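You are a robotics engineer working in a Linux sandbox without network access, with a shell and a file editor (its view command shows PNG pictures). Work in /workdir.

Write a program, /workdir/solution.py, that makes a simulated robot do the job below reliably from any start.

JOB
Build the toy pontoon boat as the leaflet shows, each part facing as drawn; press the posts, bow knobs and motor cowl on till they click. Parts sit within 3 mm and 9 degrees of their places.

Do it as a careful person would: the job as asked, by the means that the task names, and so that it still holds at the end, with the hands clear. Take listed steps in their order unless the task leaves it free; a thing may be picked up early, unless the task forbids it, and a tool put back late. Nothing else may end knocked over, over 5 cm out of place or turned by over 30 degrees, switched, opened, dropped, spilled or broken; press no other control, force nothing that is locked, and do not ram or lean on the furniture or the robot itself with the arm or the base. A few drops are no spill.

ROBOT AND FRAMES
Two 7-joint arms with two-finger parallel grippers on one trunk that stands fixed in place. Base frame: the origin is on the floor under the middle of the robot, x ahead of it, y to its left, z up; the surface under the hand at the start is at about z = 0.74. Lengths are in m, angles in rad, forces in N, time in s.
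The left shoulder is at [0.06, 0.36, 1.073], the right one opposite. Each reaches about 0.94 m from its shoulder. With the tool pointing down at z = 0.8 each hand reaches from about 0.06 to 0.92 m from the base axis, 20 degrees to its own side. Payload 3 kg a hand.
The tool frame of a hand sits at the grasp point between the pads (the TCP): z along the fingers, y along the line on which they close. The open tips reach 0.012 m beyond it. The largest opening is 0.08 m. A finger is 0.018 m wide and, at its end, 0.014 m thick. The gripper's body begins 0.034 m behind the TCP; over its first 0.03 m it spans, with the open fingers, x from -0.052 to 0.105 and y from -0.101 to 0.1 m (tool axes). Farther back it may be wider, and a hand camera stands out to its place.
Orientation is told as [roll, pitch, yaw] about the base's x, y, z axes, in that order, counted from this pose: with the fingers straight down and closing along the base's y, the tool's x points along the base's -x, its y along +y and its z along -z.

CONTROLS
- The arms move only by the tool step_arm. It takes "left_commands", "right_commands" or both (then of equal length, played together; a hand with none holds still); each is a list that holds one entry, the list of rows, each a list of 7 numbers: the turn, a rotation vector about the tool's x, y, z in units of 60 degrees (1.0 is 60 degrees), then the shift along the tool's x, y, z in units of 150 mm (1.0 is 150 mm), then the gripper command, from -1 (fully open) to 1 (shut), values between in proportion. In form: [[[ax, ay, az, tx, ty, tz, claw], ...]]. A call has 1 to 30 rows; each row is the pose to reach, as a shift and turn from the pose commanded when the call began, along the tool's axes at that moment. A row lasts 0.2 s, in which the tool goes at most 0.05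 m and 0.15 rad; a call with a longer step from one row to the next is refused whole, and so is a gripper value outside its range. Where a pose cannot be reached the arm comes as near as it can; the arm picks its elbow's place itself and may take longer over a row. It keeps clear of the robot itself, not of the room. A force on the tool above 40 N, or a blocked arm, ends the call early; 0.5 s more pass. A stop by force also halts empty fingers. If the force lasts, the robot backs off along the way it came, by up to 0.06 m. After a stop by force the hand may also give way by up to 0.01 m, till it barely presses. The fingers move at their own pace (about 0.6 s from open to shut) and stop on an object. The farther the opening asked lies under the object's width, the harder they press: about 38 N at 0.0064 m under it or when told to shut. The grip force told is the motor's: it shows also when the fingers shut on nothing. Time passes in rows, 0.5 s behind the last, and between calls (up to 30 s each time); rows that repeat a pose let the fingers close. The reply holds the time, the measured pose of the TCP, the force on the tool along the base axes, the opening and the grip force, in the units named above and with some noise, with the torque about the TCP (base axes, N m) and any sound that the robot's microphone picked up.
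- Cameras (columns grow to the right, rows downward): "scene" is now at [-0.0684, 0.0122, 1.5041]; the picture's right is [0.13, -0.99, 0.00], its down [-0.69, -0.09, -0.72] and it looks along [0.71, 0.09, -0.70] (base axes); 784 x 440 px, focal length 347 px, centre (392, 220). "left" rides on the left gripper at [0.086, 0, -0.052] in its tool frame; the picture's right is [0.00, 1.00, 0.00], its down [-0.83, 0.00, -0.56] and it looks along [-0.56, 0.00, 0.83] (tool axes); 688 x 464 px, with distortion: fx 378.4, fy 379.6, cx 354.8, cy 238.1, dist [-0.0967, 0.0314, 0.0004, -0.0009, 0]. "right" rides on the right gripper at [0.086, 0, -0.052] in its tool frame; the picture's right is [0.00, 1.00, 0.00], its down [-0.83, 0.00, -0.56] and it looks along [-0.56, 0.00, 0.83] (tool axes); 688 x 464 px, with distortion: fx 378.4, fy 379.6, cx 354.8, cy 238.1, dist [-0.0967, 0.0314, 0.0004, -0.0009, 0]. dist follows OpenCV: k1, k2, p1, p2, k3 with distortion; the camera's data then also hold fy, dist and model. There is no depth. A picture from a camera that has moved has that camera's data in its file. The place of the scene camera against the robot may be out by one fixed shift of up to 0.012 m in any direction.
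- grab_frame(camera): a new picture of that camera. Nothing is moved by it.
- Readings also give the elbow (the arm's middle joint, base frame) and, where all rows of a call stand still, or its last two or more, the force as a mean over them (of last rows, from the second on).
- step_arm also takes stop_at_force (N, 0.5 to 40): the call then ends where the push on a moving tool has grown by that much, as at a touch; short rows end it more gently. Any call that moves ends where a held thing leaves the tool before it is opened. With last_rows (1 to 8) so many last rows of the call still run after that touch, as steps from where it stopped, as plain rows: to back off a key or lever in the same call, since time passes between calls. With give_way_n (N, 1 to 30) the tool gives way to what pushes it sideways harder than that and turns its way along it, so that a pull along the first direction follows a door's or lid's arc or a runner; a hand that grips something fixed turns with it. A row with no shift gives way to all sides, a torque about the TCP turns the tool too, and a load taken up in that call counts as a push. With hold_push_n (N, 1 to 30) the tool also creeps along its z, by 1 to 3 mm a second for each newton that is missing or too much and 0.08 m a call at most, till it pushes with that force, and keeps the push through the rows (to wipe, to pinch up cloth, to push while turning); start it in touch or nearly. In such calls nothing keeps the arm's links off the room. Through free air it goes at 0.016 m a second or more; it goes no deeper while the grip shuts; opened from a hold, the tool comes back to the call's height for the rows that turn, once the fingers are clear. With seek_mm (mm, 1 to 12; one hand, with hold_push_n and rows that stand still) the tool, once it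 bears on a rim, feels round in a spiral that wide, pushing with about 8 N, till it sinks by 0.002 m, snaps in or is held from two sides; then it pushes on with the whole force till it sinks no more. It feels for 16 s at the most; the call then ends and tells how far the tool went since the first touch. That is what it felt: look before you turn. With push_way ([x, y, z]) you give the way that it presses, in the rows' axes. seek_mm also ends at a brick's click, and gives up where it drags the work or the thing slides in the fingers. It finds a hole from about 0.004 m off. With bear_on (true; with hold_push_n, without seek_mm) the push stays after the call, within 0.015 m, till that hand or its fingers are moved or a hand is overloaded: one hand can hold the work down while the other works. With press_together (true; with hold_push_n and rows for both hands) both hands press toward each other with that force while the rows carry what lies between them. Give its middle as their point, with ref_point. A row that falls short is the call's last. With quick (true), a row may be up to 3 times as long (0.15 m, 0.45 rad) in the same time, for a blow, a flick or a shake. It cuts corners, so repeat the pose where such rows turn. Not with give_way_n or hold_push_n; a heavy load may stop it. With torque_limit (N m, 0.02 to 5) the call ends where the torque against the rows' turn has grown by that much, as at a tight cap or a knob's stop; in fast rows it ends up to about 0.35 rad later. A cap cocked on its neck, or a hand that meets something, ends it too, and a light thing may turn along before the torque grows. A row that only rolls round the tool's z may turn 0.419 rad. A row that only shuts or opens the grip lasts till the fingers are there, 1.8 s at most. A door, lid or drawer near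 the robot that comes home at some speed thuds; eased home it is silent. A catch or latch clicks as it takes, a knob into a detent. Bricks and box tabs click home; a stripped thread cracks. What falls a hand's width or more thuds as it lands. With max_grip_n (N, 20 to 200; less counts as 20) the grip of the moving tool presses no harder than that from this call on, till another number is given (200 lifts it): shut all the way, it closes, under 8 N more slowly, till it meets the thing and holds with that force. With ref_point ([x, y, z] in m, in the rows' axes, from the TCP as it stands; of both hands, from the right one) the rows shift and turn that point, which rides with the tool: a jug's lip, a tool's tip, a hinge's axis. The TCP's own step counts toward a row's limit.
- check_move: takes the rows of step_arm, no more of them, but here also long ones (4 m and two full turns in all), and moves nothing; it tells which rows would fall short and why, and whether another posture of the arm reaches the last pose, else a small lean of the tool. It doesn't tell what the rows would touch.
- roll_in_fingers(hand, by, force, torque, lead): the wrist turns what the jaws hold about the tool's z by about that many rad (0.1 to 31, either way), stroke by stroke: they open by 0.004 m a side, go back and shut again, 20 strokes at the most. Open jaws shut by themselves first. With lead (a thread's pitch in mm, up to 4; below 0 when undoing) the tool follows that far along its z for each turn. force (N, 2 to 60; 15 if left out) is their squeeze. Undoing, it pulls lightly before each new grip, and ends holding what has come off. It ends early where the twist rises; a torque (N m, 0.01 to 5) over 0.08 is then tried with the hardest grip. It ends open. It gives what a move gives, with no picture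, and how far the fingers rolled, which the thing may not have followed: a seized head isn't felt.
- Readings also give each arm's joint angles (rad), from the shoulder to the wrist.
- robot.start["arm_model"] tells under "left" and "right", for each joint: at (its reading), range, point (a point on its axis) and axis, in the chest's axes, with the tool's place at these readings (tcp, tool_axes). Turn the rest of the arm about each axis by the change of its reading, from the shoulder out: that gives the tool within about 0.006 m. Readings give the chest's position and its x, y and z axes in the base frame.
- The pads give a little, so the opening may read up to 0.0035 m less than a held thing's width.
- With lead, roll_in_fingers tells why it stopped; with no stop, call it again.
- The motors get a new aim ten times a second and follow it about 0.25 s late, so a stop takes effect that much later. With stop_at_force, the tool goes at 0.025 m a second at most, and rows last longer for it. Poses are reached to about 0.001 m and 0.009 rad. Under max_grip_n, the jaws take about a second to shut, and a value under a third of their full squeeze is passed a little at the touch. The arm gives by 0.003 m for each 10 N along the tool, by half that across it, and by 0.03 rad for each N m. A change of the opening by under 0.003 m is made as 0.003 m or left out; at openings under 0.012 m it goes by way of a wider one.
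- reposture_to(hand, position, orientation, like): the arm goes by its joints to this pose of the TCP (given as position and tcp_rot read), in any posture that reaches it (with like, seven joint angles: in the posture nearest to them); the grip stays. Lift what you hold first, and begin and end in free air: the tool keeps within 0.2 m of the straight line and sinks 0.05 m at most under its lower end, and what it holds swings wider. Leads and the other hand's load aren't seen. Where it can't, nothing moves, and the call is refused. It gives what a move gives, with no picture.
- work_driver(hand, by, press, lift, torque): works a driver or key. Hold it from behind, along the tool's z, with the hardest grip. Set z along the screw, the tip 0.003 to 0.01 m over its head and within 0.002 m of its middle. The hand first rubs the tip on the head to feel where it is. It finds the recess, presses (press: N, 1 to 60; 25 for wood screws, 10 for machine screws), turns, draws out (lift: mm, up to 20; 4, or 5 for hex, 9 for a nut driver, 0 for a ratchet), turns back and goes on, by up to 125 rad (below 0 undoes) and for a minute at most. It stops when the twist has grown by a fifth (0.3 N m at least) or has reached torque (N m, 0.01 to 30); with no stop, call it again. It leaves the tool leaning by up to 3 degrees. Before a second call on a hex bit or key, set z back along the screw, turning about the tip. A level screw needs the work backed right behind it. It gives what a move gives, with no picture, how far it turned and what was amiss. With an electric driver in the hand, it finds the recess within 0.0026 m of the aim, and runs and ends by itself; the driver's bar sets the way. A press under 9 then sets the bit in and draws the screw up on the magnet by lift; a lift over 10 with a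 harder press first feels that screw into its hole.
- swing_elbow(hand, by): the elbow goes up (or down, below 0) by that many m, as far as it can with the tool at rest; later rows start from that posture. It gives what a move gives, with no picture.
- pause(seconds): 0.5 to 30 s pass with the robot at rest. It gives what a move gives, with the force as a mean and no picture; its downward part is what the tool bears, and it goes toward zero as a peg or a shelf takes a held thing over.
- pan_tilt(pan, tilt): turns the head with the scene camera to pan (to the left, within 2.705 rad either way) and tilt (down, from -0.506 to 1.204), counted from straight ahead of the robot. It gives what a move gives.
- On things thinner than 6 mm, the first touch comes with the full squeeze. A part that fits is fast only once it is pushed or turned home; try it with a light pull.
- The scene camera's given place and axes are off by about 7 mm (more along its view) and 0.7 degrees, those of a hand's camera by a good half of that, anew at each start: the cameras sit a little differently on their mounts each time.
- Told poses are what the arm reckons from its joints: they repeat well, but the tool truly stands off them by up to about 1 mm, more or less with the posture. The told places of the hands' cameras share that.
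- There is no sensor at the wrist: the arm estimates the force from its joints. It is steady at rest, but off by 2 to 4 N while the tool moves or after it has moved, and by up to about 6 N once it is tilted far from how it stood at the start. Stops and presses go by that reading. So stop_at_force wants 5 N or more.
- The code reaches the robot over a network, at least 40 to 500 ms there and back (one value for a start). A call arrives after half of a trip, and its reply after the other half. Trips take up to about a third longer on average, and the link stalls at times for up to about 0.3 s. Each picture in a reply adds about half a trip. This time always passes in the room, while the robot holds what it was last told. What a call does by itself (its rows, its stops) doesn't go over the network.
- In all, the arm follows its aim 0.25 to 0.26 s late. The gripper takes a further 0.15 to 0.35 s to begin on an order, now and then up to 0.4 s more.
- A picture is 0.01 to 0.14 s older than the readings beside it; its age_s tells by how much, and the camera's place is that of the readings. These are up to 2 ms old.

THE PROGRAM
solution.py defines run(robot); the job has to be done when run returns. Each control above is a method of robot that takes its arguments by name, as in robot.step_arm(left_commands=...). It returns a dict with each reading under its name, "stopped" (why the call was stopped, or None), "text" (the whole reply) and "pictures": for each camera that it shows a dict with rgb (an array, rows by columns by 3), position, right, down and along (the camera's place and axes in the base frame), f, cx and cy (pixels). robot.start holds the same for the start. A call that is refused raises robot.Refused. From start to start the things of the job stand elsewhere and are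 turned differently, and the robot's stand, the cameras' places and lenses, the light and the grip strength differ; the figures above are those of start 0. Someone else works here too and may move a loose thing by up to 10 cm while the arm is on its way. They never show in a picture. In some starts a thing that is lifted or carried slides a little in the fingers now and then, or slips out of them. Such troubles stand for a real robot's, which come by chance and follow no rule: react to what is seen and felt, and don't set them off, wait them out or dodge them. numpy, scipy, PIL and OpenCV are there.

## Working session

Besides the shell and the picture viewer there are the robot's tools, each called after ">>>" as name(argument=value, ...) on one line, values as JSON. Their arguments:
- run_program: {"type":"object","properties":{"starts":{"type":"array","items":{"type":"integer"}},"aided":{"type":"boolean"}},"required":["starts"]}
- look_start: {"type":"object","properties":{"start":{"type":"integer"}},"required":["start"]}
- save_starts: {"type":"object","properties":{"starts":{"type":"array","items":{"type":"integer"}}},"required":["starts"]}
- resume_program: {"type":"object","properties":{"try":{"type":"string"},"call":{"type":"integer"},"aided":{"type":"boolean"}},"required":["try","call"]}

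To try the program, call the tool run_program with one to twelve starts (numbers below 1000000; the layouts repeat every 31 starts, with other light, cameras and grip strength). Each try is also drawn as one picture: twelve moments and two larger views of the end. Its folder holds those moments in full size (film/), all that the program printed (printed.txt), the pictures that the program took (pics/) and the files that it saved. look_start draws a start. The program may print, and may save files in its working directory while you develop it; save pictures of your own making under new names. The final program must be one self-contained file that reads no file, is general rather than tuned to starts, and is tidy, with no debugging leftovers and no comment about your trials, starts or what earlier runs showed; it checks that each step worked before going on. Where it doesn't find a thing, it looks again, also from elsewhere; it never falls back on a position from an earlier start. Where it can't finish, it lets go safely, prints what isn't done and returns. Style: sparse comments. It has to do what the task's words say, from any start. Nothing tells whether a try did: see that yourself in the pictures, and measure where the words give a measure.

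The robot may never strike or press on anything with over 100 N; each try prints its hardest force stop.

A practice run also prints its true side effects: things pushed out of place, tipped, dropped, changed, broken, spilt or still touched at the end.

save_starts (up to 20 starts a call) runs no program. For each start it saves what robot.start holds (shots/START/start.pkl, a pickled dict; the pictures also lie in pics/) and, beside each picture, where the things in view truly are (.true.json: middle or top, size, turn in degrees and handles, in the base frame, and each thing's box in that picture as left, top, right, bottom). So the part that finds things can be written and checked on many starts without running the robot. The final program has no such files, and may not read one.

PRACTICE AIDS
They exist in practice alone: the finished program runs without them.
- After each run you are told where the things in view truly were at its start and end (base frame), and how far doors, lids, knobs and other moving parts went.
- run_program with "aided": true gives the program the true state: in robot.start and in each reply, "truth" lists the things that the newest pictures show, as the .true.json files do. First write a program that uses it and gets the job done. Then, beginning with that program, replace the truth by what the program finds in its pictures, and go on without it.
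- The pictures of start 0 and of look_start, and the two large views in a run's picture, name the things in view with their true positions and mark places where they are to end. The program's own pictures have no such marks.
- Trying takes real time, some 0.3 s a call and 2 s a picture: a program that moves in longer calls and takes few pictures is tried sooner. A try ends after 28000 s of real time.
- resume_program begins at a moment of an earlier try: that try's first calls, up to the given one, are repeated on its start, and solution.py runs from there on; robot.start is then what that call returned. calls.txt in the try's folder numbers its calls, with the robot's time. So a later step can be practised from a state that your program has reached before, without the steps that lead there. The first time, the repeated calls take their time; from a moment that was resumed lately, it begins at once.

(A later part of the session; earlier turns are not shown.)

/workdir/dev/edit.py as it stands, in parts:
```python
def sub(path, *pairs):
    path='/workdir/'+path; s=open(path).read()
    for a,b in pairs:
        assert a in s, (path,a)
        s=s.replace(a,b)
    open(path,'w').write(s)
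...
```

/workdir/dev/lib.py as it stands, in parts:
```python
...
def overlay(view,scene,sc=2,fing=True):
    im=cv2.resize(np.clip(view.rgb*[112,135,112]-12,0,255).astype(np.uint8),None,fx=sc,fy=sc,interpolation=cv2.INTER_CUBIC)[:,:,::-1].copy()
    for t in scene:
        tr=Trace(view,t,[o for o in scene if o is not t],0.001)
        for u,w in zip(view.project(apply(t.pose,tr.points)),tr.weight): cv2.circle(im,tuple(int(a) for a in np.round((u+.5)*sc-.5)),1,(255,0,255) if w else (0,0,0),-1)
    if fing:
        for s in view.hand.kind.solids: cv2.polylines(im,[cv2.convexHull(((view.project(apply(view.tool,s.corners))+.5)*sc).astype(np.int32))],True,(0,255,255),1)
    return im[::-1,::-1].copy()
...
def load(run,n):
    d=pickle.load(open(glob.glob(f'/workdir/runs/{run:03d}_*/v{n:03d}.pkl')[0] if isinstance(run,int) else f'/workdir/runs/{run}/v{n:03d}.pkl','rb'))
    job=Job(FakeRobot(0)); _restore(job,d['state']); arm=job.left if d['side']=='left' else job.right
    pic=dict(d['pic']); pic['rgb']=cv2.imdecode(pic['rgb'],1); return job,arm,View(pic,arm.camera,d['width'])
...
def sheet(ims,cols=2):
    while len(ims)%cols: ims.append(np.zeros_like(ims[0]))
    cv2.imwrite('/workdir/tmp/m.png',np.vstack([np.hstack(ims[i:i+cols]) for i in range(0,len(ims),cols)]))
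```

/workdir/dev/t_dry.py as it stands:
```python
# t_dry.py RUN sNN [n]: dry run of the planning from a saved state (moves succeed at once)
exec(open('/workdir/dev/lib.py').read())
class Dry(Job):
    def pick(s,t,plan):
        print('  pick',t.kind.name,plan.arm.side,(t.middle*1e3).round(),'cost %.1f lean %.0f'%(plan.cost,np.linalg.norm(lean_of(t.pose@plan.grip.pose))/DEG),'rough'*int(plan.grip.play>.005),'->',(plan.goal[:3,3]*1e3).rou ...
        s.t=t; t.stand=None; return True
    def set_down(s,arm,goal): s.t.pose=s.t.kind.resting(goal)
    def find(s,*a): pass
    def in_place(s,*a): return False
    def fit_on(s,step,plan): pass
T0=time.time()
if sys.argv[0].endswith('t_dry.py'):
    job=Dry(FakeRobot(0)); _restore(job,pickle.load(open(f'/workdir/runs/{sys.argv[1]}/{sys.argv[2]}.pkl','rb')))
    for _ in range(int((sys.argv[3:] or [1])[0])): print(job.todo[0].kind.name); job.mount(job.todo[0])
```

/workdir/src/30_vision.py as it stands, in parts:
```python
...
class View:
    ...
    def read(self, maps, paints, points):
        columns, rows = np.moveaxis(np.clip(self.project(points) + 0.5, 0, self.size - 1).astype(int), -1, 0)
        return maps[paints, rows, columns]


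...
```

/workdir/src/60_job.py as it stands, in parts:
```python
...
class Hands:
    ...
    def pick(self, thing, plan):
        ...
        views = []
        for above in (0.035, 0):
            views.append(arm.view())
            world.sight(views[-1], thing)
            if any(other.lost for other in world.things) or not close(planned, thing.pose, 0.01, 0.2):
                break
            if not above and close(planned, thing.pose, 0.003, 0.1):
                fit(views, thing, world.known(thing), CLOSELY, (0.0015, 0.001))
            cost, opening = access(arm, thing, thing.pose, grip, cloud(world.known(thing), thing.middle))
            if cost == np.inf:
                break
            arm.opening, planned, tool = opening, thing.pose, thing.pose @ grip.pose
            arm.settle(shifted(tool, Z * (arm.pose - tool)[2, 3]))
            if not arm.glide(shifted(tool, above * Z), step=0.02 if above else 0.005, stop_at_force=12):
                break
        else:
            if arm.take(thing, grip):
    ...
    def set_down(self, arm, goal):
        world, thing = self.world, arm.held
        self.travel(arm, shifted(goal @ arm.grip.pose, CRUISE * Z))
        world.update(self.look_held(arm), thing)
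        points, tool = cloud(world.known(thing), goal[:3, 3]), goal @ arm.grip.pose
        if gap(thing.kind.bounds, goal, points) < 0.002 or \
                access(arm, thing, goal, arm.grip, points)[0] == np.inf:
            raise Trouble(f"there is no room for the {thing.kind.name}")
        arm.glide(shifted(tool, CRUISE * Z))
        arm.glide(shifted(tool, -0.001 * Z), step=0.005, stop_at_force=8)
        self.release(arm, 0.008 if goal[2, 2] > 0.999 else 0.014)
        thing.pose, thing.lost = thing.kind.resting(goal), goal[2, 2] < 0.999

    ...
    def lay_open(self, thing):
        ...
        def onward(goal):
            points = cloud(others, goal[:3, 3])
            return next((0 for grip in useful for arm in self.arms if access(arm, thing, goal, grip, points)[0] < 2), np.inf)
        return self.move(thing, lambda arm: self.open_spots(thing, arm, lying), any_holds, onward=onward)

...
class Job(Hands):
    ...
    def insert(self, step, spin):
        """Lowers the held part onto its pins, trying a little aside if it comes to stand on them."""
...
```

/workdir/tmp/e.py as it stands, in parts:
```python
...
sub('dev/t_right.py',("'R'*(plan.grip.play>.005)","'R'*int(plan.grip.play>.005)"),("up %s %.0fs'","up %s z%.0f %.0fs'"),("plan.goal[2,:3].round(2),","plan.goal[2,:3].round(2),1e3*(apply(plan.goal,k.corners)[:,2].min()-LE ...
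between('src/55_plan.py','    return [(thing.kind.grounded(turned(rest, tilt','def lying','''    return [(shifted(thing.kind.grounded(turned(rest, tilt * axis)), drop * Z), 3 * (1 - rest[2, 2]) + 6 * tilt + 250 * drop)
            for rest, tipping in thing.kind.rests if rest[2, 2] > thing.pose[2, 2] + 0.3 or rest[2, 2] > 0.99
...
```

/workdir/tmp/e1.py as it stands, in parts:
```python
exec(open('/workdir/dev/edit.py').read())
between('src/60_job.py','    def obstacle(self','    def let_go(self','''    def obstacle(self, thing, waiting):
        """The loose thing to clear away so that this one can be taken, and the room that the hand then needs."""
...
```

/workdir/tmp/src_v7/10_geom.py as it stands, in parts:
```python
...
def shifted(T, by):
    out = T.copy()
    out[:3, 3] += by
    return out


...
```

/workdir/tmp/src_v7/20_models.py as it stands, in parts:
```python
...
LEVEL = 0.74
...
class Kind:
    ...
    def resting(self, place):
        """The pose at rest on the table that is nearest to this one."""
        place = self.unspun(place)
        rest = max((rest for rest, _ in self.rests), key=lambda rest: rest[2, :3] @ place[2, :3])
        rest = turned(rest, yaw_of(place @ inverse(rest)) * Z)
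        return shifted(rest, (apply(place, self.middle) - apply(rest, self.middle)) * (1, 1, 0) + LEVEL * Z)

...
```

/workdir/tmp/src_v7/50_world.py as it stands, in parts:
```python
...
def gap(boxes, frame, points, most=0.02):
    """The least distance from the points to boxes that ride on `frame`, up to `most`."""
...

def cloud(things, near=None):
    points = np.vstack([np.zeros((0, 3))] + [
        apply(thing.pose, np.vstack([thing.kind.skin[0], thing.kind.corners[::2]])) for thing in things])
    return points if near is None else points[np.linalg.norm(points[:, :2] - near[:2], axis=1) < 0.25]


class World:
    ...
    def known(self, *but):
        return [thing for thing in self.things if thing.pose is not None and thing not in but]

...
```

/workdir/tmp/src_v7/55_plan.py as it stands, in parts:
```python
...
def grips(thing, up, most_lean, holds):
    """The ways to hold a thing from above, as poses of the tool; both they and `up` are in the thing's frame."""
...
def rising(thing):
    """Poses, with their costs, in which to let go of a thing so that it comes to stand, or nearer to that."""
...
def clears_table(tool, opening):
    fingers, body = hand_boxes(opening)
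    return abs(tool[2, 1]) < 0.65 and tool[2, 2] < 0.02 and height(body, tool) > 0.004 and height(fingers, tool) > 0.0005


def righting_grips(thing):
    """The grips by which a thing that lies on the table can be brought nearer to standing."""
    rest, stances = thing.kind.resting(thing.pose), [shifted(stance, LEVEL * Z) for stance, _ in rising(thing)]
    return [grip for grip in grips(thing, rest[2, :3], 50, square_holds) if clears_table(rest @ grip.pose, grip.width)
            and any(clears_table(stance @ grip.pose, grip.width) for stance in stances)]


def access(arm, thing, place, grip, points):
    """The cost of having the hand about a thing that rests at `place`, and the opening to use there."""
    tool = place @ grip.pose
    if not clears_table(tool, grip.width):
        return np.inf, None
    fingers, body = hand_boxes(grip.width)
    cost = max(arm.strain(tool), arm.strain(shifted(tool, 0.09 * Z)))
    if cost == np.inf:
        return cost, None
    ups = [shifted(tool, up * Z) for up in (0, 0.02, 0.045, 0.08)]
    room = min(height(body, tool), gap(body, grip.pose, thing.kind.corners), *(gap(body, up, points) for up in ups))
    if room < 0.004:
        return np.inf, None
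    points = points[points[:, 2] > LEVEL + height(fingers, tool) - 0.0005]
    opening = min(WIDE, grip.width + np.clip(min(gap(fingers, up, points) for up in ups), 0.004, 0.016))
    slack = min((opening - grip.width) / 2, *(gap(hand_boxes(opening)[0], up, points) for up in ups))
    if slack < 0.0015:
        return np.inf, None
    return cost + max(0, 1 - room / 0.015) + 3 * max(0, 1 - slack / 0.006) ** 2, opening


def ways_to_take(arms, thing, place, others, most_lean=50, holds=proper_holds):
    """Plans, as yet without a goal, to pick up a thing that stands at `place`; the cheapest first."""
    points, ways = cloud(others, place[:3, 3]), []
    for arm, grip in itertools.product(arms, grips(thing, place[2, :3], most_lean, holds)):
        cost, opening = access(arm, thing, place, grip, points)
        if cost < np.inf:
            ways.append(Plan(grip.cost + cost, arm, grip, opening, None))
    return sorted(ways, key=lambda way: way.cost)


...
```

```bash
cd /workdir && cat dev/hooks.py dev/lib.py dev/resume.sh dev/edit.py dev/l.sh build.sh; ls dev runs | head -120
```

```text
# ---- dev hooks
import pickle, time as _time, traceback
np.set_printoptions(precision=2, suppress=True, linewidth=200)
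_n, _calls, _log = [0], [0], open('log.txt', 'w')
def log(*a):
    print('[%d]' % _calls[0], *a, file=_log, flush=True)
def _vs(v): return 'sh%.2f c%.2f p%.2f e%.2f f%.2f' % (v.shown, v.colour, v.worst_paint, v.edges, v.fringe) + ('' if v.fits else ' BAD')
class _Robot:
    def __init__(s, r): s.r, s.start, s.Refused = r, r.start, r.Refused
    def __getattr__(s, name):
        def call(**kw):
            _calls[0] += 1
            out = getattr(s.r, name)(**kw); s.last = out
            extra = [l for l in out['text'].split('\n') if (':' not in l[:24] or 'sound' in l or 'heard' in l) and 'joints allow' not in l and not l.startswith('stopped')]
            if name != 'grab_frame' and (extra or out['stopped']): log('   ', name, (out['stopped'] or '')[:70], *([out['left_width'], out['right_width'], out['left_position'], out['right_position']] if 'left the tool' in (out['stopped'] or '') else []), extra)
            return out
        return call
def _state(job):
    w = job.world
    return dict(things=[(t.base.name, t.pose, [(k.name, s) for k, s in t.pieces] if isinstance(t, Stack) else None, t.stand and (t.stand[0] is w.rack, t.stand[1]), t.lost) for t in w.things], bare=np.packbits(w.bare),
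                arms=[(a.camera.error, a.camera.calibrated, a.pose, a.opening, a.offset, a.grip and tuple(a.grip), w.things.index(a.held) if a.held else None) for a in job.arms], hues=[list(a.camera.hues) for a in job.arms], active=job.active and job.active.side, call=_calls[0])
def _restore(job, st):
    w = job.world; kinds = {k.name: k for k in globals().values() if isinstance(k, Kind)}; w.things = []
    for name, p, pieces, stand, *flags in st['things']:
        t = {'leaflet': w.leaflet, 'hull': w.boat, 'post rack': w.rack}.get(name) or Thing(kinds[name])
        t.pose = p; w.things.append(t)
        if pieces: t.arrange([(kinds[k], next((x.seat for x in STEPS if np.allclose(x.seat, s)), s)) for k, s in pieces], t.kind.period if len(pieces) == len(t.pieces) else 2 * np.pi)
        t.stand = None if stand is None else (w.rack if stand[0] else w.boat, stand[1]) if isinstance(stand, tuple) else (w.rack, stand); t.lost = bool(flags and flags[0])
    w.bare = np.unpackbits(st['bare'])[:w.bare.size].reshape(w.bare.shape) > 0
    for a, (e, c, p, o, off, g, h) in zip(job.arms, st['arms']):
        a.camera.error, a.camera.calibrated, a.pose, a.opening, a.offset, a.grip, a.held = e, c, p, o, off, g if not isinstance(g, tuple) else Grip(*g), None if h is None else w.things[h]
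        if a.side == st['active']: job.active = a
    for a, h in zip(job.arms, st.get('hues', [[(-.15, -.15)]] * 2)): a.camera.hues = list(h)
    _calls[0] = st['call']
_job = [None]
def _wrap(cls, name, before=None, after=None):
    orig = getattr(cls, name)
    def f(self, *a, **k):
        if before: before(self, *a, **k)
        out = orig(self, *a, **k)
        if after: after(out, self, *a, **k)
        return out
    setattr(cls, name, f)
def _after_view(v, arm):
    _n[0] += 1; pic = dict(arm.robot.last['pictures'][arm.side]); pic['rgb'] = cv2.imencode('.png', pic['rgb'])[1]
    pickle.dump(dict(pic=pic, side=arm.side, width=float(arm.read('width')), state=_state(_job[0])), open('v%03d.pkl' % _n[0], 'wb'))
    log('view', _n[0], arm.side, (v.tool[:3, 3] * 1e3).round(1), 'q', arm.read('joint angles'), 'w %.1f' % (1e3 * arm.read('width')), 'cpu %.0f' % _time.process_time())
_wrap(Arm, 'view', after=_after_view)
_wrap(World, 'take_in', after=lambda o, w, v: log('   known', len(w.known()), 'traces', len(v.camera.traces), v.camera.error[:3, 3] * 1e3, turn_of(v.camera.error) / DEG))
def _pl(job, thing, plan):
    lean = np.linalg.norm(lean_of(thing.pose @ plan.grip.pose)) / DEG
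    log('pick', thing.kind.name, plan.arm.side, 'at', (thing.pose[:3, 3] * 1e3).round(), 'yaw %.0f' % (yaw_of(thing.pose) / DEG), 'cost %.2f lean %.0f open %.0f' % (plan.cost, lean, plan.opening * 1e3), 'grip', plan.grip.pose[:3, 3] * 1e3, *(('ROUGH',) if plan.goal is None else ('to', (plan.goal[:3, 3] * 1e3).round(), '%.0f' % (yaw_of(plan.goal) / DEG), plan.goal[2, :3] if plan.goal[2, 2] < .999 else '', 'rough' if plan.grip.play > .005 else '')))
_wrap(Job, 'pick', _pl, lambda o, job, thing, plan: log('   picked', o, 'w %.1f' % (1e3 * plan.arm.read('width')), plan.arm.read('ft_force')))
_g, _s, _z = [None], [None, None], [0]
def _bh(job, arm): _g[0] = arm.grip.pose
def _ah(v, job, arm):
    h, v.hand = v.hand, Thing(v.hand.pieces[0][0], v.tool)
    d = inverse(arm.grip.pose) @ _g[0]; vd = Verdict(v, arm.held, job.world.known(arm.held)); v.hand = h
    log('   in hand moved', d[:3, 3] * 1e3, turn_of(d) / DEG, _vs(vd))
_wrap(Job, 'look_held', _bh, _ah)
def _at(seat, job, views, step):
    view = views[-1]; _s[0] = seat; _s[1] = view
    held = next((a.held for a in job.arms if a.held), None); vd = Verdict(view, job.world.boat, job.world.known(job.world.boat))
    log('   seat', seat[:3, 3] * 1e3, '%.2f' % (yaw_of(seat) / DEG), 'local', (seat - job.world.boat.pose @ step.seat)[:2, 3] * 1e3, _vs(vd))
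_wrap(Job, 'seat_in', after=_at)
_wrap(Job, 'hunt', lambda job, t: log('HUNT', t.kind.name))
_wrap(World, 'rummage', after=lambda o, w, views, t: log('   rummaged', _n[0], w.things.index(t), t.kind.name, o, (t.middle * 1e3).round(), t.pose[2, :3], ' '.join('%.2f/%.2f' % (v.colour, v.edges) for v in (Verdict(view, t, w.known(t)) for view in views))))
def _bm(job, step):
    i = next(i for i, s in enumerate(STEPS) if s is step); log('STEP', i, step.kind.name)
    pickle.dump(_state(job), open('s%02d.pkl' % i, 'wb'))
_wrap(Job, 'mount', _bm)
_wrap(Job, 'line_up', after=lambda o, *a: _z.__setitem__(0, o[2, 3]))
_wrap(Arm, 'push_down', after=lambda o, arm, by, force, step: log('   push %d N to %.1f' % (force, 1e3 * (o - _z[0])), arm.clicked))
_wrap(Arm, 'take', after=lambda o, arm, t, g: o and log('   took off by', (inverse(g.pose) @ arm.grip.pose)[:3, 3] * 1e3, 'z %.1f' % (t.pose[2, 3] * 1e3)))
_wrap(Arm, 'straighten', lambda arm: log('   park', arm.side, arm.read('joint angles')), lambda o, arm: log('   parked', arm.read('joint angles'), arm.read('position')))
def _ac(o, job, step, t, *a):
    off = inverse(_s[0]) @ t.pose; log('   check', o, off[:3, 3] * 1e3, turn_of(off) / DEG, _vs(Verdict(_s[1], t, job.world.known(t))))
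_wrap(Job, 'seated', after=_ac)
_wrap(Job, 'review', after=lambda o, job: log('REVIEW', [s.kind.name for s in job.todo if s.kind in FURNITURE]))
_wrap(Trouble, '__init__', lambda t, *a: log('TROUBLE', *a))
_wrap(Job, 'obstacle', after=lambda o, job, t, f: log('   obstacle', o[0].kind.name, (o[0].middle * 1e3).round()))
_wrap(Job, '__init__', after=lambda o, job, r: _job.__setitem__(0, job))
_run = run
def run(robot):
    try: _run(_Robot(robot))
    except Exception: log(traceback.format_exc()); print(traceback.format_exc()[-900:])
import pickle,glob,json,time,sys
for _f in sorted(glob.glob('/workdir/src/*.py')): exec(compile(open(_f).read(),_f,'exec'))
np.set_printoptions(precision=3,suppress=True,linewidth=200)
KN={'boat hull':HULL,'middle plank':MIDDLE_PLANK,'red edged plank':RED_PLANK,'green edged plank':GREEN_PLANK,'toy bench':BENCH,'helm console':CONSOLE,'helm chair':CHAIR,'toy table':TABLE,'toy cooler':COOLER,'toy outboard':OUTBOARD,'boat canopy':CANOPY,'motor cowl':COWL,'red bow knob':RED_KNOB,'green bow knob':GREEN_KNOB}
def overlay(view,scene,sc=2,fing=True):
    im=cv2.resize(np.clip(view.rgb*[112,135,112]-12,0,255).astype(np.uint8),None,fx=sc,fy=sc,interpolation=cv2.INTER_CUBIC)[:,:,::-1].copy()
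    for t in scene:
        tr=Trace(view,t,[o for o in scene if o is not t],0.001)
        for u,w in zip(view.project(apply(t.pose,tr.points)),tr.weight): cv2.circle(im,tuple(int(a) for a in np.round((u+.5)*sc-.5)),1,(255,0,255) if w else (0,0,0),-1)
    if fing:
        for s in view.hand.kind.solids: cv2.polylines(im,[cv2.convexHull(((view.project(apply(view.tool,s.corners))+.5)*sc).astype(np.int32))],True,(0,255,255),1)
    return im[::-1,::-1].copy()
def truth(s): return json.load(open(f'/workdir/shots/{s%31}/pics/000_scene.true.json'))['things']
def loadview(f,cams):
    d=pickle.load(open(f,'rb')); return View(d['pic'],cams[d['side']],d['width']),d
def errs(w,s):
    out=[]
    for t in w.known():
        k=HULL if t is w.boat else t.kind; c=[a for a in truth(s) if KN[a['name']] is k]
        if c:
            a=min(c,key=lambda a:np.linalg.norm(t.pose[:2,3]-a['centre'][:2])); e=(t.pose[:2,3]-a['centre'][:2])*1e3; dy=wrap(yaw_of(t.pose)-a['yaw']*DEG,k.period)/DEG if k.period else 0
            out.append(f'{k.name[:9]} {e[0]:.1f},{e[1]:.1f},{dy:.0f}')
        else: out.append(f'{t.kind.name} {t.pose[:2,3]} {yaw_of(t.pose)/DEG:.0f}')
    return ' | '.join(out)
class FakeRobot:
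    def __init__(s,n=0): s.start=pickle.load(open(f'/workdir/shots/{n}/start.pkl','rb'))
def loadworld(s):
    d=pickle.load(open(f'/workdir/tmp/world{s}.pkl','rb')); w=World(); w.bare=d['bare']
    for t,p in zip(w.things,d['poses']): t.pose=pose((*p[:2,3],LEVEL),yaw_of(p)*Z)
    return w
def topview(w,extra=(),sc=600):
    im=np.full((int(.75*sc),int(1.65*sc),3),40,np.uint8); px=lambda P:np.column_stack([(1.0-P[:,1])*sc,(1.15-P[:,0])*sc]).astype(np.int32)
    im[cv2.resize(w.bare.astype(np.uint8)[::-1,::-1],im.shape[1::-1],interpolation=cv2.INTER_NEAREST)>0]=(70,90,70)
    for t in w.known():
        for s_,p in zip(t.kind.solids,t.kind.paints): cv2.fillConvexPoly(im,cv2.convexHull(px(apply(t.pose,s_.corners))),np.clip(COLOURS[p]*[112,135,112],0,255)[::-1].tolist())
    for k,T in extra: cv2.polylines(im,[cv2.convexHull(px(apply(T,k.corners)))],True,(255,0,255),1)
    for y in(.36,-.36): cv2.circle(im,tuple(px(np.array([[.06,y,0]]))[0].tolist()),int(.8*sc),(0,255,255),1)
    return im
_h=open('/workdir/dev/hooks.py').read(); _calls=[0]; exec(_h[_h.index('def _restore'):_h.index('_job = [None]')])
def load(run,n):
    d=pickle.load(open(glob.glob(f'/workdir/runs/{run:03d}_*/v{n:03d}.pkl')[0] if isinstance(run,int) else f'/workdir/runs/{run}/v{n:03d}.pkl','rb'))
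    job=Job(FakeRobot(0)); _restore(job,d['state']); arm=job.left if d['side']=='left' else job.right
    pic=dict(d['pic']); pic['rgb']=cv2.imdecode(pic['rgb'],1); return job,arm,View(pic,arm.camera,d['width'])
def vs(v): return 'sh%.2f c%.2f p%.2f e%.2f f%.2f s%.2f %s'%(v.shown,v.colour,v.worst_paint,v.edges,v.fringe,v.score,v.good)
def sheet(ims,cols=2):
    while len(ims)%cols: ims.append(np.zeros_like(ims[0]))
    cv2.imwrite('/workdir/tmp/m.png',np.vstack([np.hstack(ims[i:i+cols]) for i in range(0,len(ims),cols)]))
#!/bin/bash
# resume.sh RUN FILE(sNN|vNNN) [steps]: builds solution.py that goes on from that saved state; prints the call number
cd /workdir
python3 - "$@" <<'PY'
import sys,pickle
run,f=sys.argv[1:3]; n=int(sys.argv[3]) if len(sys.argv)>3 else 99
d=pickle.load(open(f'runs/{run}/{f}.pkl','rb')); st=d.get('state',d); s=int(run.split('start')[1])
open('tmp/resume.py','w').write(f'''

_first = pickle.load(open('/workdir/shots/0/start.pkl', 'rb'))
_init = Arm.__init__
def _init2(arm, robot, side):
    robot.start = {{**{{k: v for k, v in _first.items() if k != 'pictures'}}, **robot.start}}; now = robot.start[side + '_joint angles']
    _init(arm, robot, side); robot.start = {{**robot.start, side + '_joint angles': _first[side + '_joint angles']}}
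Arm.__init__ = _init2
def _build(job):
    d = pickle.load(open('/workdir/runs/{run}/{f}.pkl', 'rb')); _restore(job, d.get('state', d))
    for _ in range({n}):
        if job.todo: job.insist(job.mount, job.todo[0])
Job.build = _build
''')
print('call',st['call'])
PY
./build.sh dev/hooks.py tmp/resume.py
def sub(path, *pairs):
    path='/workdir/'+path; s=open(path).read()
    for a,b in pairs:
        assert a in s, (path,a)
        s=s.replace(a,b)
    open(path,'w').write(s)
def between(path,a,b,new):
    path='/workdir/'+path; s=open(path).read(); i=s.index(a); k=s.index(b,i) if b else len(s)
    open(path,'w').write(s[:i]+new+s[k:])
#!/bin/bash
# l.sh RUNDIR : short log
grep -v " view \|  seat \|picked True\|as muc \[\]$\|as much \[\]$\|as mu \[\]$\|took off\|  park\|known\|heard: snap" /workdir/runs/$1*/log.txt -h | awk '!/in hand/ || /BAD/' | cut -c1-${2:-140}
#!/bin/bash
# build.sh [extra files]  -> solution.py
cd /workdir; cat src/*.py "$@" > solution.py; python3 -m py_compile solution.py
dev:
base.py
col.py
col2.py
edit.py
ex1.py
ex2.py
ex3.py
ex4.py
ex5.py
ex6.py
hooks.py
l.sh
lib.py
m1.py
m2.py
m3.py
measure.py
pmodels.py
resume.sh
show.py
t_dry.py
t_duel.py
t_fa.py
t_fing.py
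t_leaf.py
t_mc.py
t_plan.py
t_right.py
t_rum.py
t_search.py
t_slip.py
t_surv.py
t_survey.py
t_tri.py
t_verd.py
t_yard.py

runs:
002_start1
003_start0
005_start0
006_start4
007_start7
008_start4
009_start6
010_start0
010_start3
010_start6
010_start9
011_start0
012_start0
013_start0
014_start0
015_start1
015_start3
015_start9
016_start2
016_start4
016_start5
016_start7
017_start7
018_start7
019_start10
019_start11
019_start33
019_start36
019_start37
019_start8
020_start37
021_start37
022_start33
023_start33
024_start31
024_start32
024_start34
024_start35
024_start38
024_start40
025_start31
026_start31
027_start31
028_start12
028_start13
028_start14
028_start15
028_start16
029_start14
030_start17
030_start18
030_start19
030_start43
030_start45
030_start47
```

```bash
cd /workdir && dev/l.sh 030_start17 170 | grep -v "check True\|push 10 N to -\?[0-2]\.\|STEP\|push 26" | tail -50; cat dev/t_mc.py
```

```text
[447]    picked False w 22.8 [ 0.1 -2.1  0.1]
[447] pick helm chair right at [710. -35. 753.] yaw -152 cost 11.34 lean 10 open 23 grip [-8.5  -2.29 41.01] to [ 720. -125.  756.] -90 [ 0.   -0.34  0.94] 
[450]    picked False w 22.8 [-0.9 -2.3  1. ]
[450] pick helm chair right at [710. -35. 753.] yaw -152 cost 11.74 lean 10 open 23 grip [-8.5  -2.29 41.01] to [ 720. -125.  756.] -90 [ 0.   -0.34  0.94] 
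[453]    picked False w 22.8 [-1.7 -2.4  0.2]
[453] TROUBLE the helm chair can't be picked up
[454] pick helm chair right at [710. -35. 753.] yaw -152 cost 11.04 lean 20 open 40 grip [-0.05 -6.36 21.07] to [ 755. -205.  744.] 0 [ 0.   -0.34  0.94] rough
[457]    picked False w 39.8 [-1.2 -1.7 -0.5]
[457] pick helm chair right at [709. -35. 753.] yaw -152 cost 12.56 lean 10 open 23 grip [-8.5  -2.29 41.01] to [ 720. -125.  756.] -90 [ 0.   -0.34  0.94] 
[460]    picked False w 22.8 [-1.4 -0.6  0.2]
[460] pick helm chair right at [709. -35. 753.] yaw -152 cost 12.98 lean 10 open 23 grip [-8.5  -2.29 41.01] to [ 720. -125.  756.] -90 [ 0.   -0.34  0.94] 
[463]    picked False w 22.8 [-0.8 -0.9  0.4]
[463] pick helm chair right at [709. -35. 753.] yaw -152 cost 13.34 lean 10 open 23 grip [-8.5  -2.29 41.01] to [ 720. -125.  756.] -90 [ 0.   -0.34  0.94] 
[466]    picked False w 22.8 [-1.8  0.1 -0.1]
[466] pick helm chair right at [709. -35. 753.] yaw -152 cost 13.77 lean 10 open 23 grip [-8.5  -2.29 41.01] to [ 720. -125.  756.] -90 [ 0.   -0.34  0.94] 
[469]    picked False w 22.8 [-1.9 -0.3 -0.4]
[469] TROUBLE the helm chair can't be picked up
[470] pick helm chair right at [709. -35. 753.] yaw -152 cost 13.05 lean 20 open 40 grip [-0.05 -6.36 21.07] to [ 755. -205.  744.] 0 [ 0.   -0.34  0.94] rough
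[473]    picked False w 39.8 [-0.4 -3.  -0.6]
[473] pick helm chair right at [709. -35. 753.] yaw -152 cost 14.54 lean 10 open 23 grip [-8.5  -2.29 41.01] to [ 720. -125.  756.] -90 [ 0.   -0.34  0.94] 
[476]    picked False w 22.8 [-1.2 -0.8 -0.4]
[476] pick helm chair right at [709. -35. 753.] yaw -152 cost 14.96 lean 10 open 23 grip [-8.5  -2.29 41.01] to [ 720. -125.  756.] -90 [ 0.   -0.34  0.94] 
[479]    picked False w 22.8 [-0.2 -0.7  0.4]
[479] pick helm chair right at [709. -35. 753.] yaw -152 cost 15.38 lean 10 open 23 grip [-8.5  -2.29 41.01] to [ 720. -125.  756.] -90 [ 0.   -0.34  0.94] 
[482]    picked False w 22.8 [-1.  -1.3  0. ]
[482] pick helm chair right at [709. -35. 753.] yaw -152 cost 15.76 lean 10 open 23 grip [-8.5  -2.29 41.01] to [ 720. -125.  756.] -90 [ 0.   -0.34  0.94] 
[485]    picked False w 22.8 [-1.  -1.3  0.1]
[485] TROUBLE the helm chair can't be picked up
[486] pick helm chair right at [709. -35. 753.] yaw -152 cost 16.17 lean 10 open 23 grip [-8.5  -2.29 41.01] to [ 720. -125.  756.] -90 [ 0.   -0.34  0.94] 
[489]    picked False w 22.8 [-0.7 -2.4  0.8]
[489] pick helm chair right at [709. -35. 753.] yaw -152 cost 16.57 lean 10 open 23 grip [-8.5  -2.29 41.01] to [ 720. -125.  756.] -90 [ 0.   -0.34  0.94] 
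[492]    picked False w 22.8 [-1.1 -0.8  0.1]
[492] pick helm chair right at [709. -35. 753.] yaw -152 cost 16.94 lean 10 open 23 grip [-8.5  -2.29 41.01] to [ 720. -125.  756.] -90 [ 0.   -0.34  0.94] 
[495]    picked False w 22.8 [-0.8 -1.1 -0.1]
[495] pick helm chair right at [709. -35. 753.] yaw -152 cost 17.34 lean 10 open 23 grip [-8.5  -2.29 41.01] to [ 720. -125.  756.] -90 [ 0.   -0.34  0.94] 
[498]    picked False w 22.8 [-1.2 -1.1 -0.1]
[498] pick helm chair right at [710. -35. 753.] yaw -152 cost 17.75 lean 10 open 23 grip [-8.5  -2.29 41.01] to [ 720. -125.  756.] -90 [ 0.   -0.34  0.94] 
[501]    picked False w 22.8 [-2.2 -1.3  0.2]
[501] TROUBLE the helm chair can't be picked up
[502] pick helm chair right at [710. -35. 753.] yaw -152 cost 18.16 lean 10 open 23 grip [-8.5  -2.29 41.01] to [ 720. -125.  756.] -90 [ 0.   -0.34  0.94] 
[505]    picked False w 22.8 [-1.1 -0.5  0.4]
[505] pick helm chair right at [710. -35. 753.] yaw -152 cost 18.56 lean 10 open 23 grip [-8.5  -2.29 41.01] to [ 720. -125.  756.] -90 [ 0.   -0.34  0.94] 
[508]    picked False w 22.8 [-1.5 -1.3  0.9]
[508] pick helm chair right at [709. -35. 753.] yaw -152 cost 17.86 lean 20 open 40 grip [-0.05 -6.36 21.07] to [ 755. -205.  744.] 0 [ 0.   -0.34  0.94] rough
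[511]    picked False w 39.8 [-0.6 -1.1  0.8]
[511] pick helm chair right at [709. -35. 753.] yaw -152 cost 19.37 lean 10 open 23 grip [-8.5  -2.29 41.01] to [ 720. -125.  756.] -90 [ 0.   -0.34  0.94] 
[514]    picked False w 22.8 [-2.4 -0.5 -0.4]
[514] pick helm chair right at [709. -35. 753.] yaw -152 cost 19.76 lean 10 open 23 grip [-8.5  -2.29 41.01] to [ 720. -125.  756.] -90 [ 0.   -0.34  0.94] 
[517]    picked False w 22.8 [-1.4 -0.9  0.3]
[517] TROUBLE the helm chair can't be picked up
# t_mc.py SEED N: planning from random fallen poses
exec(open('/workdir/dev/t_dry.py').read().replace("sys.argv[0].endswith('t_dry.py')","0"))
import io,contextlib as cl,signal
rng=np.random.default_rng(int(sys.argv[1]))
runs=['028_start12','028_start13','028_start15','028_start16','024_start32','024_start34','024_start35','024_start38','024_start40','019_start10','019_start11','019_start8']
def alarm(*a): raise TimeoutError('timeout')
signal.signal(signal.SIGALRM,alarm)
def state(run,i):
    job=Dry(FakeRobot(0)); _restore(job,pickle.load(open(f'/workdir/runs/{run}/s{i:02d}.pkl','rb'))); return job
def make(run,i,ri,x,y,yaw):
    job=state(run,i); step=job.todo[0]; t=job.part_for(step); rest=t.kind.rests[ri][0]
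    t.pose=t.kind.resting(pose((x,y,LEVEL),yaw*Z)@shifted(rest,-apply(rest,t.kind.middle)*(1,1,0))); t.stand=None
    return job,step,t
def trial(job,step):
    out=io.StringIO(); t0=time.time(); signal.alarm(400)
    try:
        with cl.redirect_stdout(out): job.mount(step)
        res='ok'
    except Exception as e: res='FAIL '+repr(e)
    signal.alarm(0); return res,out.getvalue(),time.time()-t0
if sys.argv[0].endswith('t_mc.py'):
  for k in range(int(sys.argv[2])):
    run,i=rng.choice(runs),int(rng.integers(0,19))
    job=state(run,i); step=job.todo[0]; t=job.part_for(step); w=job.world
    a,b=t.middle,(w.boat.pose@step.seat)[:3,3]; rests=t.kind.rests
    odds=np.array([tip for _,tip in rests]); ri=int(rng.choice(len(rests),p=odds/odds.sum())); table=w.table; pts=cloud(w.known(t))
    for _ in range(200):
        u=rng.random(); x,y,_=a*u+b*(1-u)+rng.normal(size=3)*0.035; yaw=rng.uniform(0,6.28) if t.kind.radius<.08 else yaw_of(t.pose)+rng.normal()*.3
        p=pose((x,y,LEVEL),yaw*Z)@shifted(rests[ri][0],-apply(rests[ri][0],t.kind.middle)*(1,1,0))
        c=((np.array([x,y])-CELLS[0,0,:2])/CELL).round().astype(int)
        if table[tuple(c)] and gap(t.kind.bounds,p,pts)>0.0005 and gap(w.boat.kind.bounds*(.8,.8,1),w.boat.pose,apply(p,t.kind.corners))>0: break
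    else: continue
    args=(str(run),i,ri,round(x,3),round(y,3),round(yaw,2)); job,step,t=make(*args)
    res,txt,dt=trial(job,step)
    print(args,t.kind.name,rests[ri][0][2,:3].round(1),res,txt.count('pick'),'picks %.0fs'%dt,flush=True)
```

```bash
cd /workdir && cp -r src tmp/src_v8 && python3 - <<'EOF'
import sys; sys.path.insert(0,'dev')
from edit import *
sub('src/50_world.py',
("""    return points if near is None else points[np.linalg.norm(points[:, :2] - near[:2], axis=1) < 0.25]
""","""    if near is None:
        return points
    return points[np.linalg.norm(points[:, :2] - near[:2, 3], axis=1) < 0.25 + points[:, 2] - LEVEL]
"""),
("def cloud(things, near=None):\n","def cloud(things, near=None):\n    \"\"\"Points on the things; with a pose given, only those that a hand at work there might touch.\"\"\"\n"))
sub('src/55_plan.py',
("cloud(others, place[:3, 3])","cloud(others, place)"),
("cloud(others, goal[:3, 3])","cloud(others, goal)"),
("def access(arm, thing, place, grip, points):","def access(arm, thing, place, grip, points, care=1.0):"),
("if room < 0.004:","if room < 0.004 * care:"),
("if slack < 0.0015:","if slack < 0.0015 * care:"),
("""    rest, stances = thing.kind.resting(thing.pose), [shifted(stance, LEVEL * Z) for stance, _ in rising(thing)]
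    return [grip for grip in grips(thing, rest[2, :3], 50, square_holds) if clears_table(rest @ grip.pose, grip.width)
            and any(clears_table(stance @ grip.pose, grip.width) for stance in stances)]
""","""    rest, stances, found = thing.kind.resting(thing.pose), sorted(rising(thing), key=lambda stance: stance[1]), []
    for grip in grips(thing, rest[2, :3], 50, square_holds):
        if clears_table(rest @ grip.pose, grip.width):
            found += itertools.islice((grip._replace(cost=grip.cost + cost) for stance, cost in stances
                                       if clears_table(shifted(stance, LEVEL * Z) @ grip.pose, grip.width)), 1)
    return sorted(found, key=lambda grip: grip.cost)
"""),
("can be brought nearer to standing.","can be brought nearer to standing, the best first."))
sub('src/60_job.py',
("cloud(world.known(thing), thing.middle))","cloud(world.known(thing), thing.pose), 0.6)"),
("cloud(world.known(thing), goal[:3, 3])","cloud(world.known(thing), goal)"),
("""        if gap(thing.kind.bounds, goal, points) < 0.002 or \\
                access(arm, thing, goal, arm.grip, points)[0] == np.inf:""","""        if gap(thing.kind.bounds, goal, points) < 0.002 or access(arm, thing, goal, arm.grip, points, 0.6)[1] is None:"""),
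("""            points = cloud(others, goal[:3, 3])
            return next((0 for grip in useful for arm in self.arms if access(arm, thing, goal, grip, points)[0] < 2), np.inf)
""","""            points = cloud(others, goal)
            return next((grip.cost - useful[0].cost for grip in useful for arm in self.arms
                         if access(arm, thing, goal, grip, points)[0] < 2), np.inf)
"""))
EOF
grep -n "cloud(" src/*.py dev/t_dry.py; cat dev/t_dry.py; grep -n "pick helm chair\|TROUBLE\|HUNT\|rummaged\|left the tool" runs/030_start17/log.txt | head -20 | cut -c1-200; grep -n "view 8[0-9] \|view 9[0-3] " runs/030_start17/log.txt | cut -c1-80
```

```text
src/50_world.py:25:def cloud(things, near=None):
src/50_world.py:158:        points = cloud(others)
src/55_plan.py:157:    points, ways = cloud(others, place), []
src/55_plan.py:183:        points = cloud(others, goal) if usable[stance] else None
src/60_job.py:38:        points, boxes = cloud(self.world.known(arm.held)), [(np.vstack(hand_boxes(arm.opening)), np.eye(4))]
src/60_job.py:141:            cost, opening = access(arm, thing, thing.pose, grip, cloud(world.known(thing), thing.pose), 0.6)
src/60_job.py:191:        points, tool = cloud(world.known(thing), goal), goal @ arm.grip.pose
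src/60_job.py:230:            points = cloud(others, goal)
src/60_job.py:242:        fixed, clouds = [other for other in pieces if other not in loose], [cloud([other]) for other in loose]
src/60_job.py:313:                if gap(HULL.bounds, yard.pose, cloud([thing]), 0.03) < 0.025:
# t_dry.py RUN sNN [n]: dry run of the planning from a saved state (moves succeed at once)
exec(open('/workdir/dev/lib.py').read())
class Dry(Job):
    def pick(s,t,plan):
        print('  pick',t.kind.name,plan.arm.side,(t.middle*1e3).round(),'cost %.1f lean %.0f'%(plan.cost,np.linalg.norm(lean_of(t.pose@plan.grip.pose))/DEG),'rough'*int(plan.grip.play>.005),'->',(plan.goal[:3,3]*1e3).round(),plan.goal[2,:3].round(1) if plan.goal[2,2]<.99 else '','%.0fs'%(time.time()-T0),flush=True)
        s.t=t; t.stand=None; return True
    def set_down(s,arm,goal): s.t.pose=s.t.kind.resting(goal)
    def find(s,*a): pass
    def in_place(s,*a): return False
    def fit_on(s,step,plan): pass
T0=time.time()
if sys.argv[0].endswith('t_dry.py'):
    job=Dry(FakeRobot(0)); _restore(job,pickle.load(open(f'/workdir/runs/{sys.argv[1]}/{sys.argv[2]}.pkl','rb')))
    for _ in range(int((sys.argv[3:] or [1])[0])): print(job.todo[0].kind.name); job.mount(job.todo[0])
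250:[391] pick helm chair left at [ 691. -116.  740.] yaw -87 cost 0.35 lean 10 open 23 grip [-8.5   0.   36.38] to [589. 184. 787.] -40  
255:[403]     step_arm stopped in row 4 (left hand): the held thing left the tool; the comman 0.0 0.0736 [0.6891, -0.1047, 0.843] [0.4998, -0.5999, 1.0286] []
256:[403] TROUBLE the helm chair has slipped out
258:[404] HUNT helm chair
264:[411]    rummaged 85 4 helm chair True [702. -48. 753.] [ 0. -1.  0.] 0.97/0.91 0.92/0.87 0.93/0.94
265:[411] pick helm chair right at [712. -67. 753.] yaw 29 cost 3.88 lean 20 open 23 grip [-8.5  -3.29 35.02] to [710. -37. 753.] -151 [ 0. -1.  0.] 
272:[431] HUNT helm chair
276:[438]    rummaged 91 4 helm chair True [720. -54. 753.] [ 0. -1.  0.] 0.98/0.87 0.97/0.81 0.93/0.93
277:[438] pick helm chair right at [710. -35. 753.] yaw -151 cost 10.27 lean 10 open 23 grip [-8.5  -2.29 41.01] to [ 720. -125.  756.] -90 [ 0.   -0.34  0.94] 
280:[441] pick helm chair right at [709. -35. 753.] yaw -152 cost 10.57 lean 10 open 23 grip [-8.5  -2.29 41.01] to [ 720. -125.  756.] -90 [ 0.   -0.34  0.94] 
283:[444] pick helm chair right at [709. -35. 753.] yaw -152 cost 10.94 lean 10 open 23 grip [-8.5  -2.29 41.01] to [ 720. -125.  756.] -90 [ 0.   -0.34  0.94] 
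286:[447] pick helm chair right at [710. -35. 753.] yaw -152 cost 11.34 lean 10 open 23 grip [-8.5  -2.29 41.01] to [ 720. -125.  756.] -90 [ 0.   -0.34  0.94] 
289:[450] pick helm chair right at [710. -35. 753.] yaw -152 cost 11.74 lean 10 open 23 grip [-8.5  -2.29 41.01] to [ 720. -125.  756.] -90 [ 0.   -0.34  0.94] 
292:[453] TROUBLE the helm chair can't be picked up
294:[454] pick helm chair right at [710. -35. 753.] yaw -152 cost 11.04 lean 20 open 40 grip [-0.05 -6.36 21.07] to [ 755. -205.  744.] 0 [ 0.   -0.34  0.94] rough
297:[457] pick helm chair right at [709. -35. 753.] yaw -152 cost 12.56 lean 10 open 23 grip [-8.5  -2.29 41.01] to [ 720. -125.  756.] -90 [ 0.   -0.34  0.94] 
300:[460] pick helm chair right at [709. -35. 753.] yaw -152 cost 12.98 lean 10 open 23 grip [-8.5  -2.29 41.01] to [ 720. -125.  756.] -90 [ 0.   -0.34  0.94] 
303:[463] pick helm chair right at [709. -35. 753.] yaw -152 cost 13.34 lean 10 open 23 grip [-8.5  -2.29 41.01] to [ 720. -125.  756.] -90 [ 0.   -0.34  0.94] 
306:[466] pick helm chair right at [709. -35. 753.] yaw -152 cost 13.77 lean 10 open 23 grip [-8.5  -2.29 41.01] to [ 720. -125.  756.] -90 [ 0.   -0.34  0.94] 
309:[469] TROUBLE the helm chair can't be picked up
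246:[391] view 80 left [684.5  83.3 888.4] q [ 0.39  0.62  0.03  1.66 -0.03  0.8
251:[393] view 81 left [ 690.9 -107.3  866.1] q [ 0.75  0.93 -0.13  1.23 -0.02  
252:[398] view 82 left [ 689.7 -107.1  810.9] q [ 0.74  1.02 -0.12  1.2  -0.02  
261:[407] view 83 right [ 689.7 -111.8  919.3] q [ 0.46  0.55 -0.1   1.69  0.07 
262:[409] view 84 right [ 689.8 -113.6  919. ] q [ 0.27  0.55  0.11  1.69 -0.07 
263:[411] view 85 right [ 690.9 -114.   919.3] q [-0.02  0.61  0.46  1.67 -0.33 
266:[414] view 86 right [687.2 -38.9 845.7] q [0.34 0.78 0.08 1.51 0.36 0.93 1.2
267:[417] view 87 right [688.5 -40.  791.2] q [0.34 0.88 0.09 1.49 0.37 0.84 1.2
270:[426] view 88 right [734.  -63.7 821.7] q [ 0.32  0.92  0.22  1.34 -0.65  0.
273:[434] view 89 right [720.2 -54.5 918.1] q [ 0.58  0.72 -0.19  1.41  0.15  1.
274:[436] view 90 right [719.7 -55.2 919.2] q [ 0.41  0.71  0.03  1.41 -0.03  1.
275:[438] view 91 right [720.1 -55.8 918.8] q [ 0.14  0.75  0.39  1.41 -0.31  1.
278:[440] view 92 right [736.8 -66.5 845. ] q [ 0.04  0.94  0.46  1.33 -0.24  0.
281:[443] view 93 right [737.  -67.8 846.4] q [ 0.04  0.93  0.46  1.33 -0.24  0.
```

```bash
cd /workdir && sed -i 's/cloud(others, goal\[:3, 3\])/cloud(others, goal)/' dev/*.py; dev/resume.sh 030_start17 v085 1
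```

```text
call 411
```

>>> resume_program(try="030_start17", call=411)

```text
start 17: the program ran to its end; ended at 1042 s after 86 calls; force stops 0; side effects: none; picture: runs/032_start17/film.png
truly, at the start (base frame, m): boat hull middle [0.783, 0.138, 0.768], turned -93.0 degrees; middle plank middle [0.768, 0.384, 0.749], turned 4.0 degrees; red edged plank middle [0.716, 0.609, 0.749], turned -5.0 degrees; green edged plank middle [0.726, 0.498, 0.749], turned -2.0 degrees; toy bench middle [0.644, -0.127, 0.757], turned -90.0 degrees; toy bench middle [0.752, -0.13, 0.757], turned -120.0 degrees; toy bench middle [0.834, -0.122, 0.757], turned -98.0 degrees; helm console middle [0.813, -0.201, 0.763], turned -109.0 degrees; helm chair middle [0.69, -0.115, 0.761], turned -88.0 degrees; toy table middle [0.678, -0.209, 0.756], turned -110.0 degrees; toy cooler middle [0.788, -0.285, 0.752], turned -112.0 degrees; toy outboard middle [0.62, -0.226, 0.768], turned -59.0 degrees; boat canopy middle [0.599, 0.236, 0.75], turned 3.0 degrees; motor cowl middle [0.649, -0.288, 0.752], turned -63.0 degrees; red bow knob middle [0.587, -0.137, 0.748], turned -96.0 degrees; green bow knob middle [0.55, -0.17, 0.748], turned -76.0 degrees
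truly, at the end (base frame, m): boat hull middle [0.673, 0.176, 0.768], turned -40.0 degrees; middle plank middle [0.68, 0.17, 0.787], turned -40.0 degrees; red edged plank middle [0.712, 0.209, 0.787], turned -40.0 degrees; green edged plank middle [0.648, 0.132, 0.787], turned -40.0 degrees; toy bench middle [0.667, 0.249, 0.804], turned -40.0 degrees; toy bench middle [0.757, 0.174, 0.804], turned -40.0 degrees; toy bench middle [0.692, 0.093, 0.804], turned 140.0 degrees; helm console middle [0.799, -0.339, 0.763], turned -90.0 degrees; helm chair middle [0.589, 0.184, 0.808], turned -40.0 degrees; toy table middle [0.725, 0.133, 0.803], turned 16.0 degrees; toy cooler middle [0.619, 0.221, 0.799], turned 139.0 degrees; toy outboard middle [0.62, -0.226, 0.768], turned -59.0 degrees; boat canopy middle [0.724, 0.749, 0.75], turned 90.0 degrees; motor cowl middle [0.649, -0.288, 0.752], turned -63.0 degrees; canopy post middle [0.555, 0.083, 0.79], turned -66.0 degrees; canopy post middle [0.574, 0.041, 0.79], turned -66.0 degrees
```

```bash
cd /workdir && dev/l.sh 032_start17 190; grep -n "" runs/030_start43/log.txt | sed -n '/view 47 /,/view 56 /p' | cut -c1-190
```

```text
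[411] STEP 8 helm chair
[411] HUNT helm chair
[418]    rummaged 3 4 helm chair True [702. -48. 753.] [ 0. -1.  0.] 0.97/0.89 0.92/0.89 0.92/0.92
[418] pick helm chair right at [712. -67. 753.] yaw 29 cost 4.09 lean 20 open 23 grip [-8.5  -3.29 35.02] to [740. -59. 753.] 179 [ 0. -1.  0.] 
[435]    in hand moved [0. 0. 0.] [0. 0. 0.] sh0.13 c0.81 p0.83 e0.70 f1.00 BAD
[440] HUNT helm chair
[447]    rummaged 9 4 helm chair True [740. -79. 753.] [ 0. -1.  0.] 0.96/0.89 0.94/0.92 0.95/0.85
[447] pick helm chair right at [740. -58. 753.] yaw 179 cost 6.18 lean 20 open 23 grip [-8.5  -3.29 35.02] to [ 720. -125.  744.] -90 [ 0.   -0.34  0.94] 
[459]    in hand moved [0. 0. 0.] [0. 0. 0.] sh0.19 c0.83 p0.84 e0.12 f0.75 BAD
[464] HUNT helm chair
[471]    rummaged 15 4 helm chair True [ 715. -123.  761.] [0. 0. 1.] 0.89/0.76 0.97/0.83 0.79/0.75
[471] pick helm chair left at [ 715. -123.  740.] yaw -84 cost 0.80 lean 10 open 23 grip [-8.5   0.   36.38] to [589. 183. 787.] -40  
[491]    push 10 N to -0.9 False
[495]    check True [ 0.37 -0.4   0.09] [-1.02  0.32 -0.15] sh1.00 c0.89 p0.89 e0.96 f0.83
141:[203] view 47 right [ 666.  -224.7  804.1] q [ 0.02  0.6   0.19  2.01  0.08  0.43 -0.98] w 45.4 cpu 70
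142:[206]    took off by [-0.26  0.    0.16] z 739.5
143:[207]    picked True w 30.6 [ 0.3  1.3 -0.9]
144:[209] view 48 right [740.5  49.8 833.9] q [ 0.56  1.   -0.02  1.19  0.01  0.79  0.01] w 30.6 cpu 71
145:[209]    in hand moved [-0.18  0.25  0.36] [ 0.05 -0.16 -0.01] sh0.98 c0.63 p0.56 e0.93 f0.91
146:[214] pick toy table left at [740.  50. 740.] yaw 150 cost 0.00 lean 0 open 48 grip [ 0.  0. 28.] to [757. 256. 788.] -0  
147:[215]    park right [-0.05 -0.1  -0.44  2.29 -0.05  0.94 -0.46]
148:[215]    parked [-0.05 -0.1  -0.44  2.29 -0.05  0.94 -0.46] [ 0.5  -0.6   1.03]
149:[218] view 49 left [740.5  49.8 857.4] q [ 0.23  0.91  0.28  1.28 -0.26  1.   -2.85] w 48.1 cpu 75
150:[222] view 50 left [738.5  49.6 803.4] q [ 0.24  0.99  0.27  1.27 -0.28  0.92 -2.84] w 48.1 cpu 76
151:[223]    picked False w 48.1 [-0.3 -2.5  1.3]
152:[223] HUNT toy table
153:[225] view 51 left [737.4  49.8 915. ] q [ 0.41  0.79  0.03  1.29 -0.03  1.05 -1.47] w 80.0 cpu 77
154:[227] view 52 left [738.1  49.1 915. ] q [ 0.65  0.82 -0.32  1.28  0.27  1.08  0.48] w 80.0 cpu 77
155:[230] view 53 left [739.1  49.5 916.2] q [ 0.19  0.83  0.34  1.27 -0.28  1.09 -3.25] w 80.0 cpu 78
156:[230]    rummaged 53 7 toy table True [765. 131. 754.] [-0.98  0.    0.2 ] 0.33/0.91 0.75/0.79 0.68/0.91
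157:[230] pick toy table left at [763. 115. 751.] yaw 83 cost 1.48 lean 20 open 48 grip [-2.31  0.   28.48] to [743.  59. 751.] 83 [-0.98  0.    0.2 ] 
158:[232] view 54 left [766.2 142.9 848.7] q [ 0.48  0.94 -0.16  1.22 -0.23  1.09 -1.19] w 48.1 cpu 85
159:[235] view 55 left [766.2 143.4 793.8] q [ 0.49  1.04 -0.18  1.19 -0.21  1.03 -1.18] w 48.1 cpu 85
160:[238]    took off by [-0.37  0.    0.13] z 750.8
161:[239]    picked True w 30.4 [ 0.9 -2.4  3. ]
162:[241] view 56 left [746.5  86.  823.4] q [ 0.55  1.   -0.15  1.16 -0.22  1.11 -1.12] w 30.4 cpu 86
```

```bash
cd /workdir && timeout 200 python3 - <<'EOF'
exec(open('dev/lib.py').read())
ims=[]
for n in (48,49,50,51):
    job,arm,v=load('030_start43',n); ims.append(overlay(v,job.world.known(),1,False))
sheet(ims)
EOF
sed -n 205,226p runs/030_start43/calls.txt | cut -c1-200
```

```text
205 378.1 s step_arm
206 379.8 s step_arm
207 381.0 s step_arm
208 384.9 s step_arm
209 385.0 s grab_frame
210 388.4 s step_arm
211 391.8 s step_arm
212 393.0 s step_arm
213 394.1 s step_arm
214 395.1 s step_arm
215 400.9 s step_arm
216 406.3 s step_arm
217 407.9 s step_arm
218 408.1 s grab_frame
219 409.9 s step_arm
220 410.7 s step_arm
221 413.5 s step_arm
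222 413.6 s grab_frame
223 415.8 s step_arm
224 419.1 s step_arm
225 419.3 s grab_frame
226 423.8 s step_arm
```

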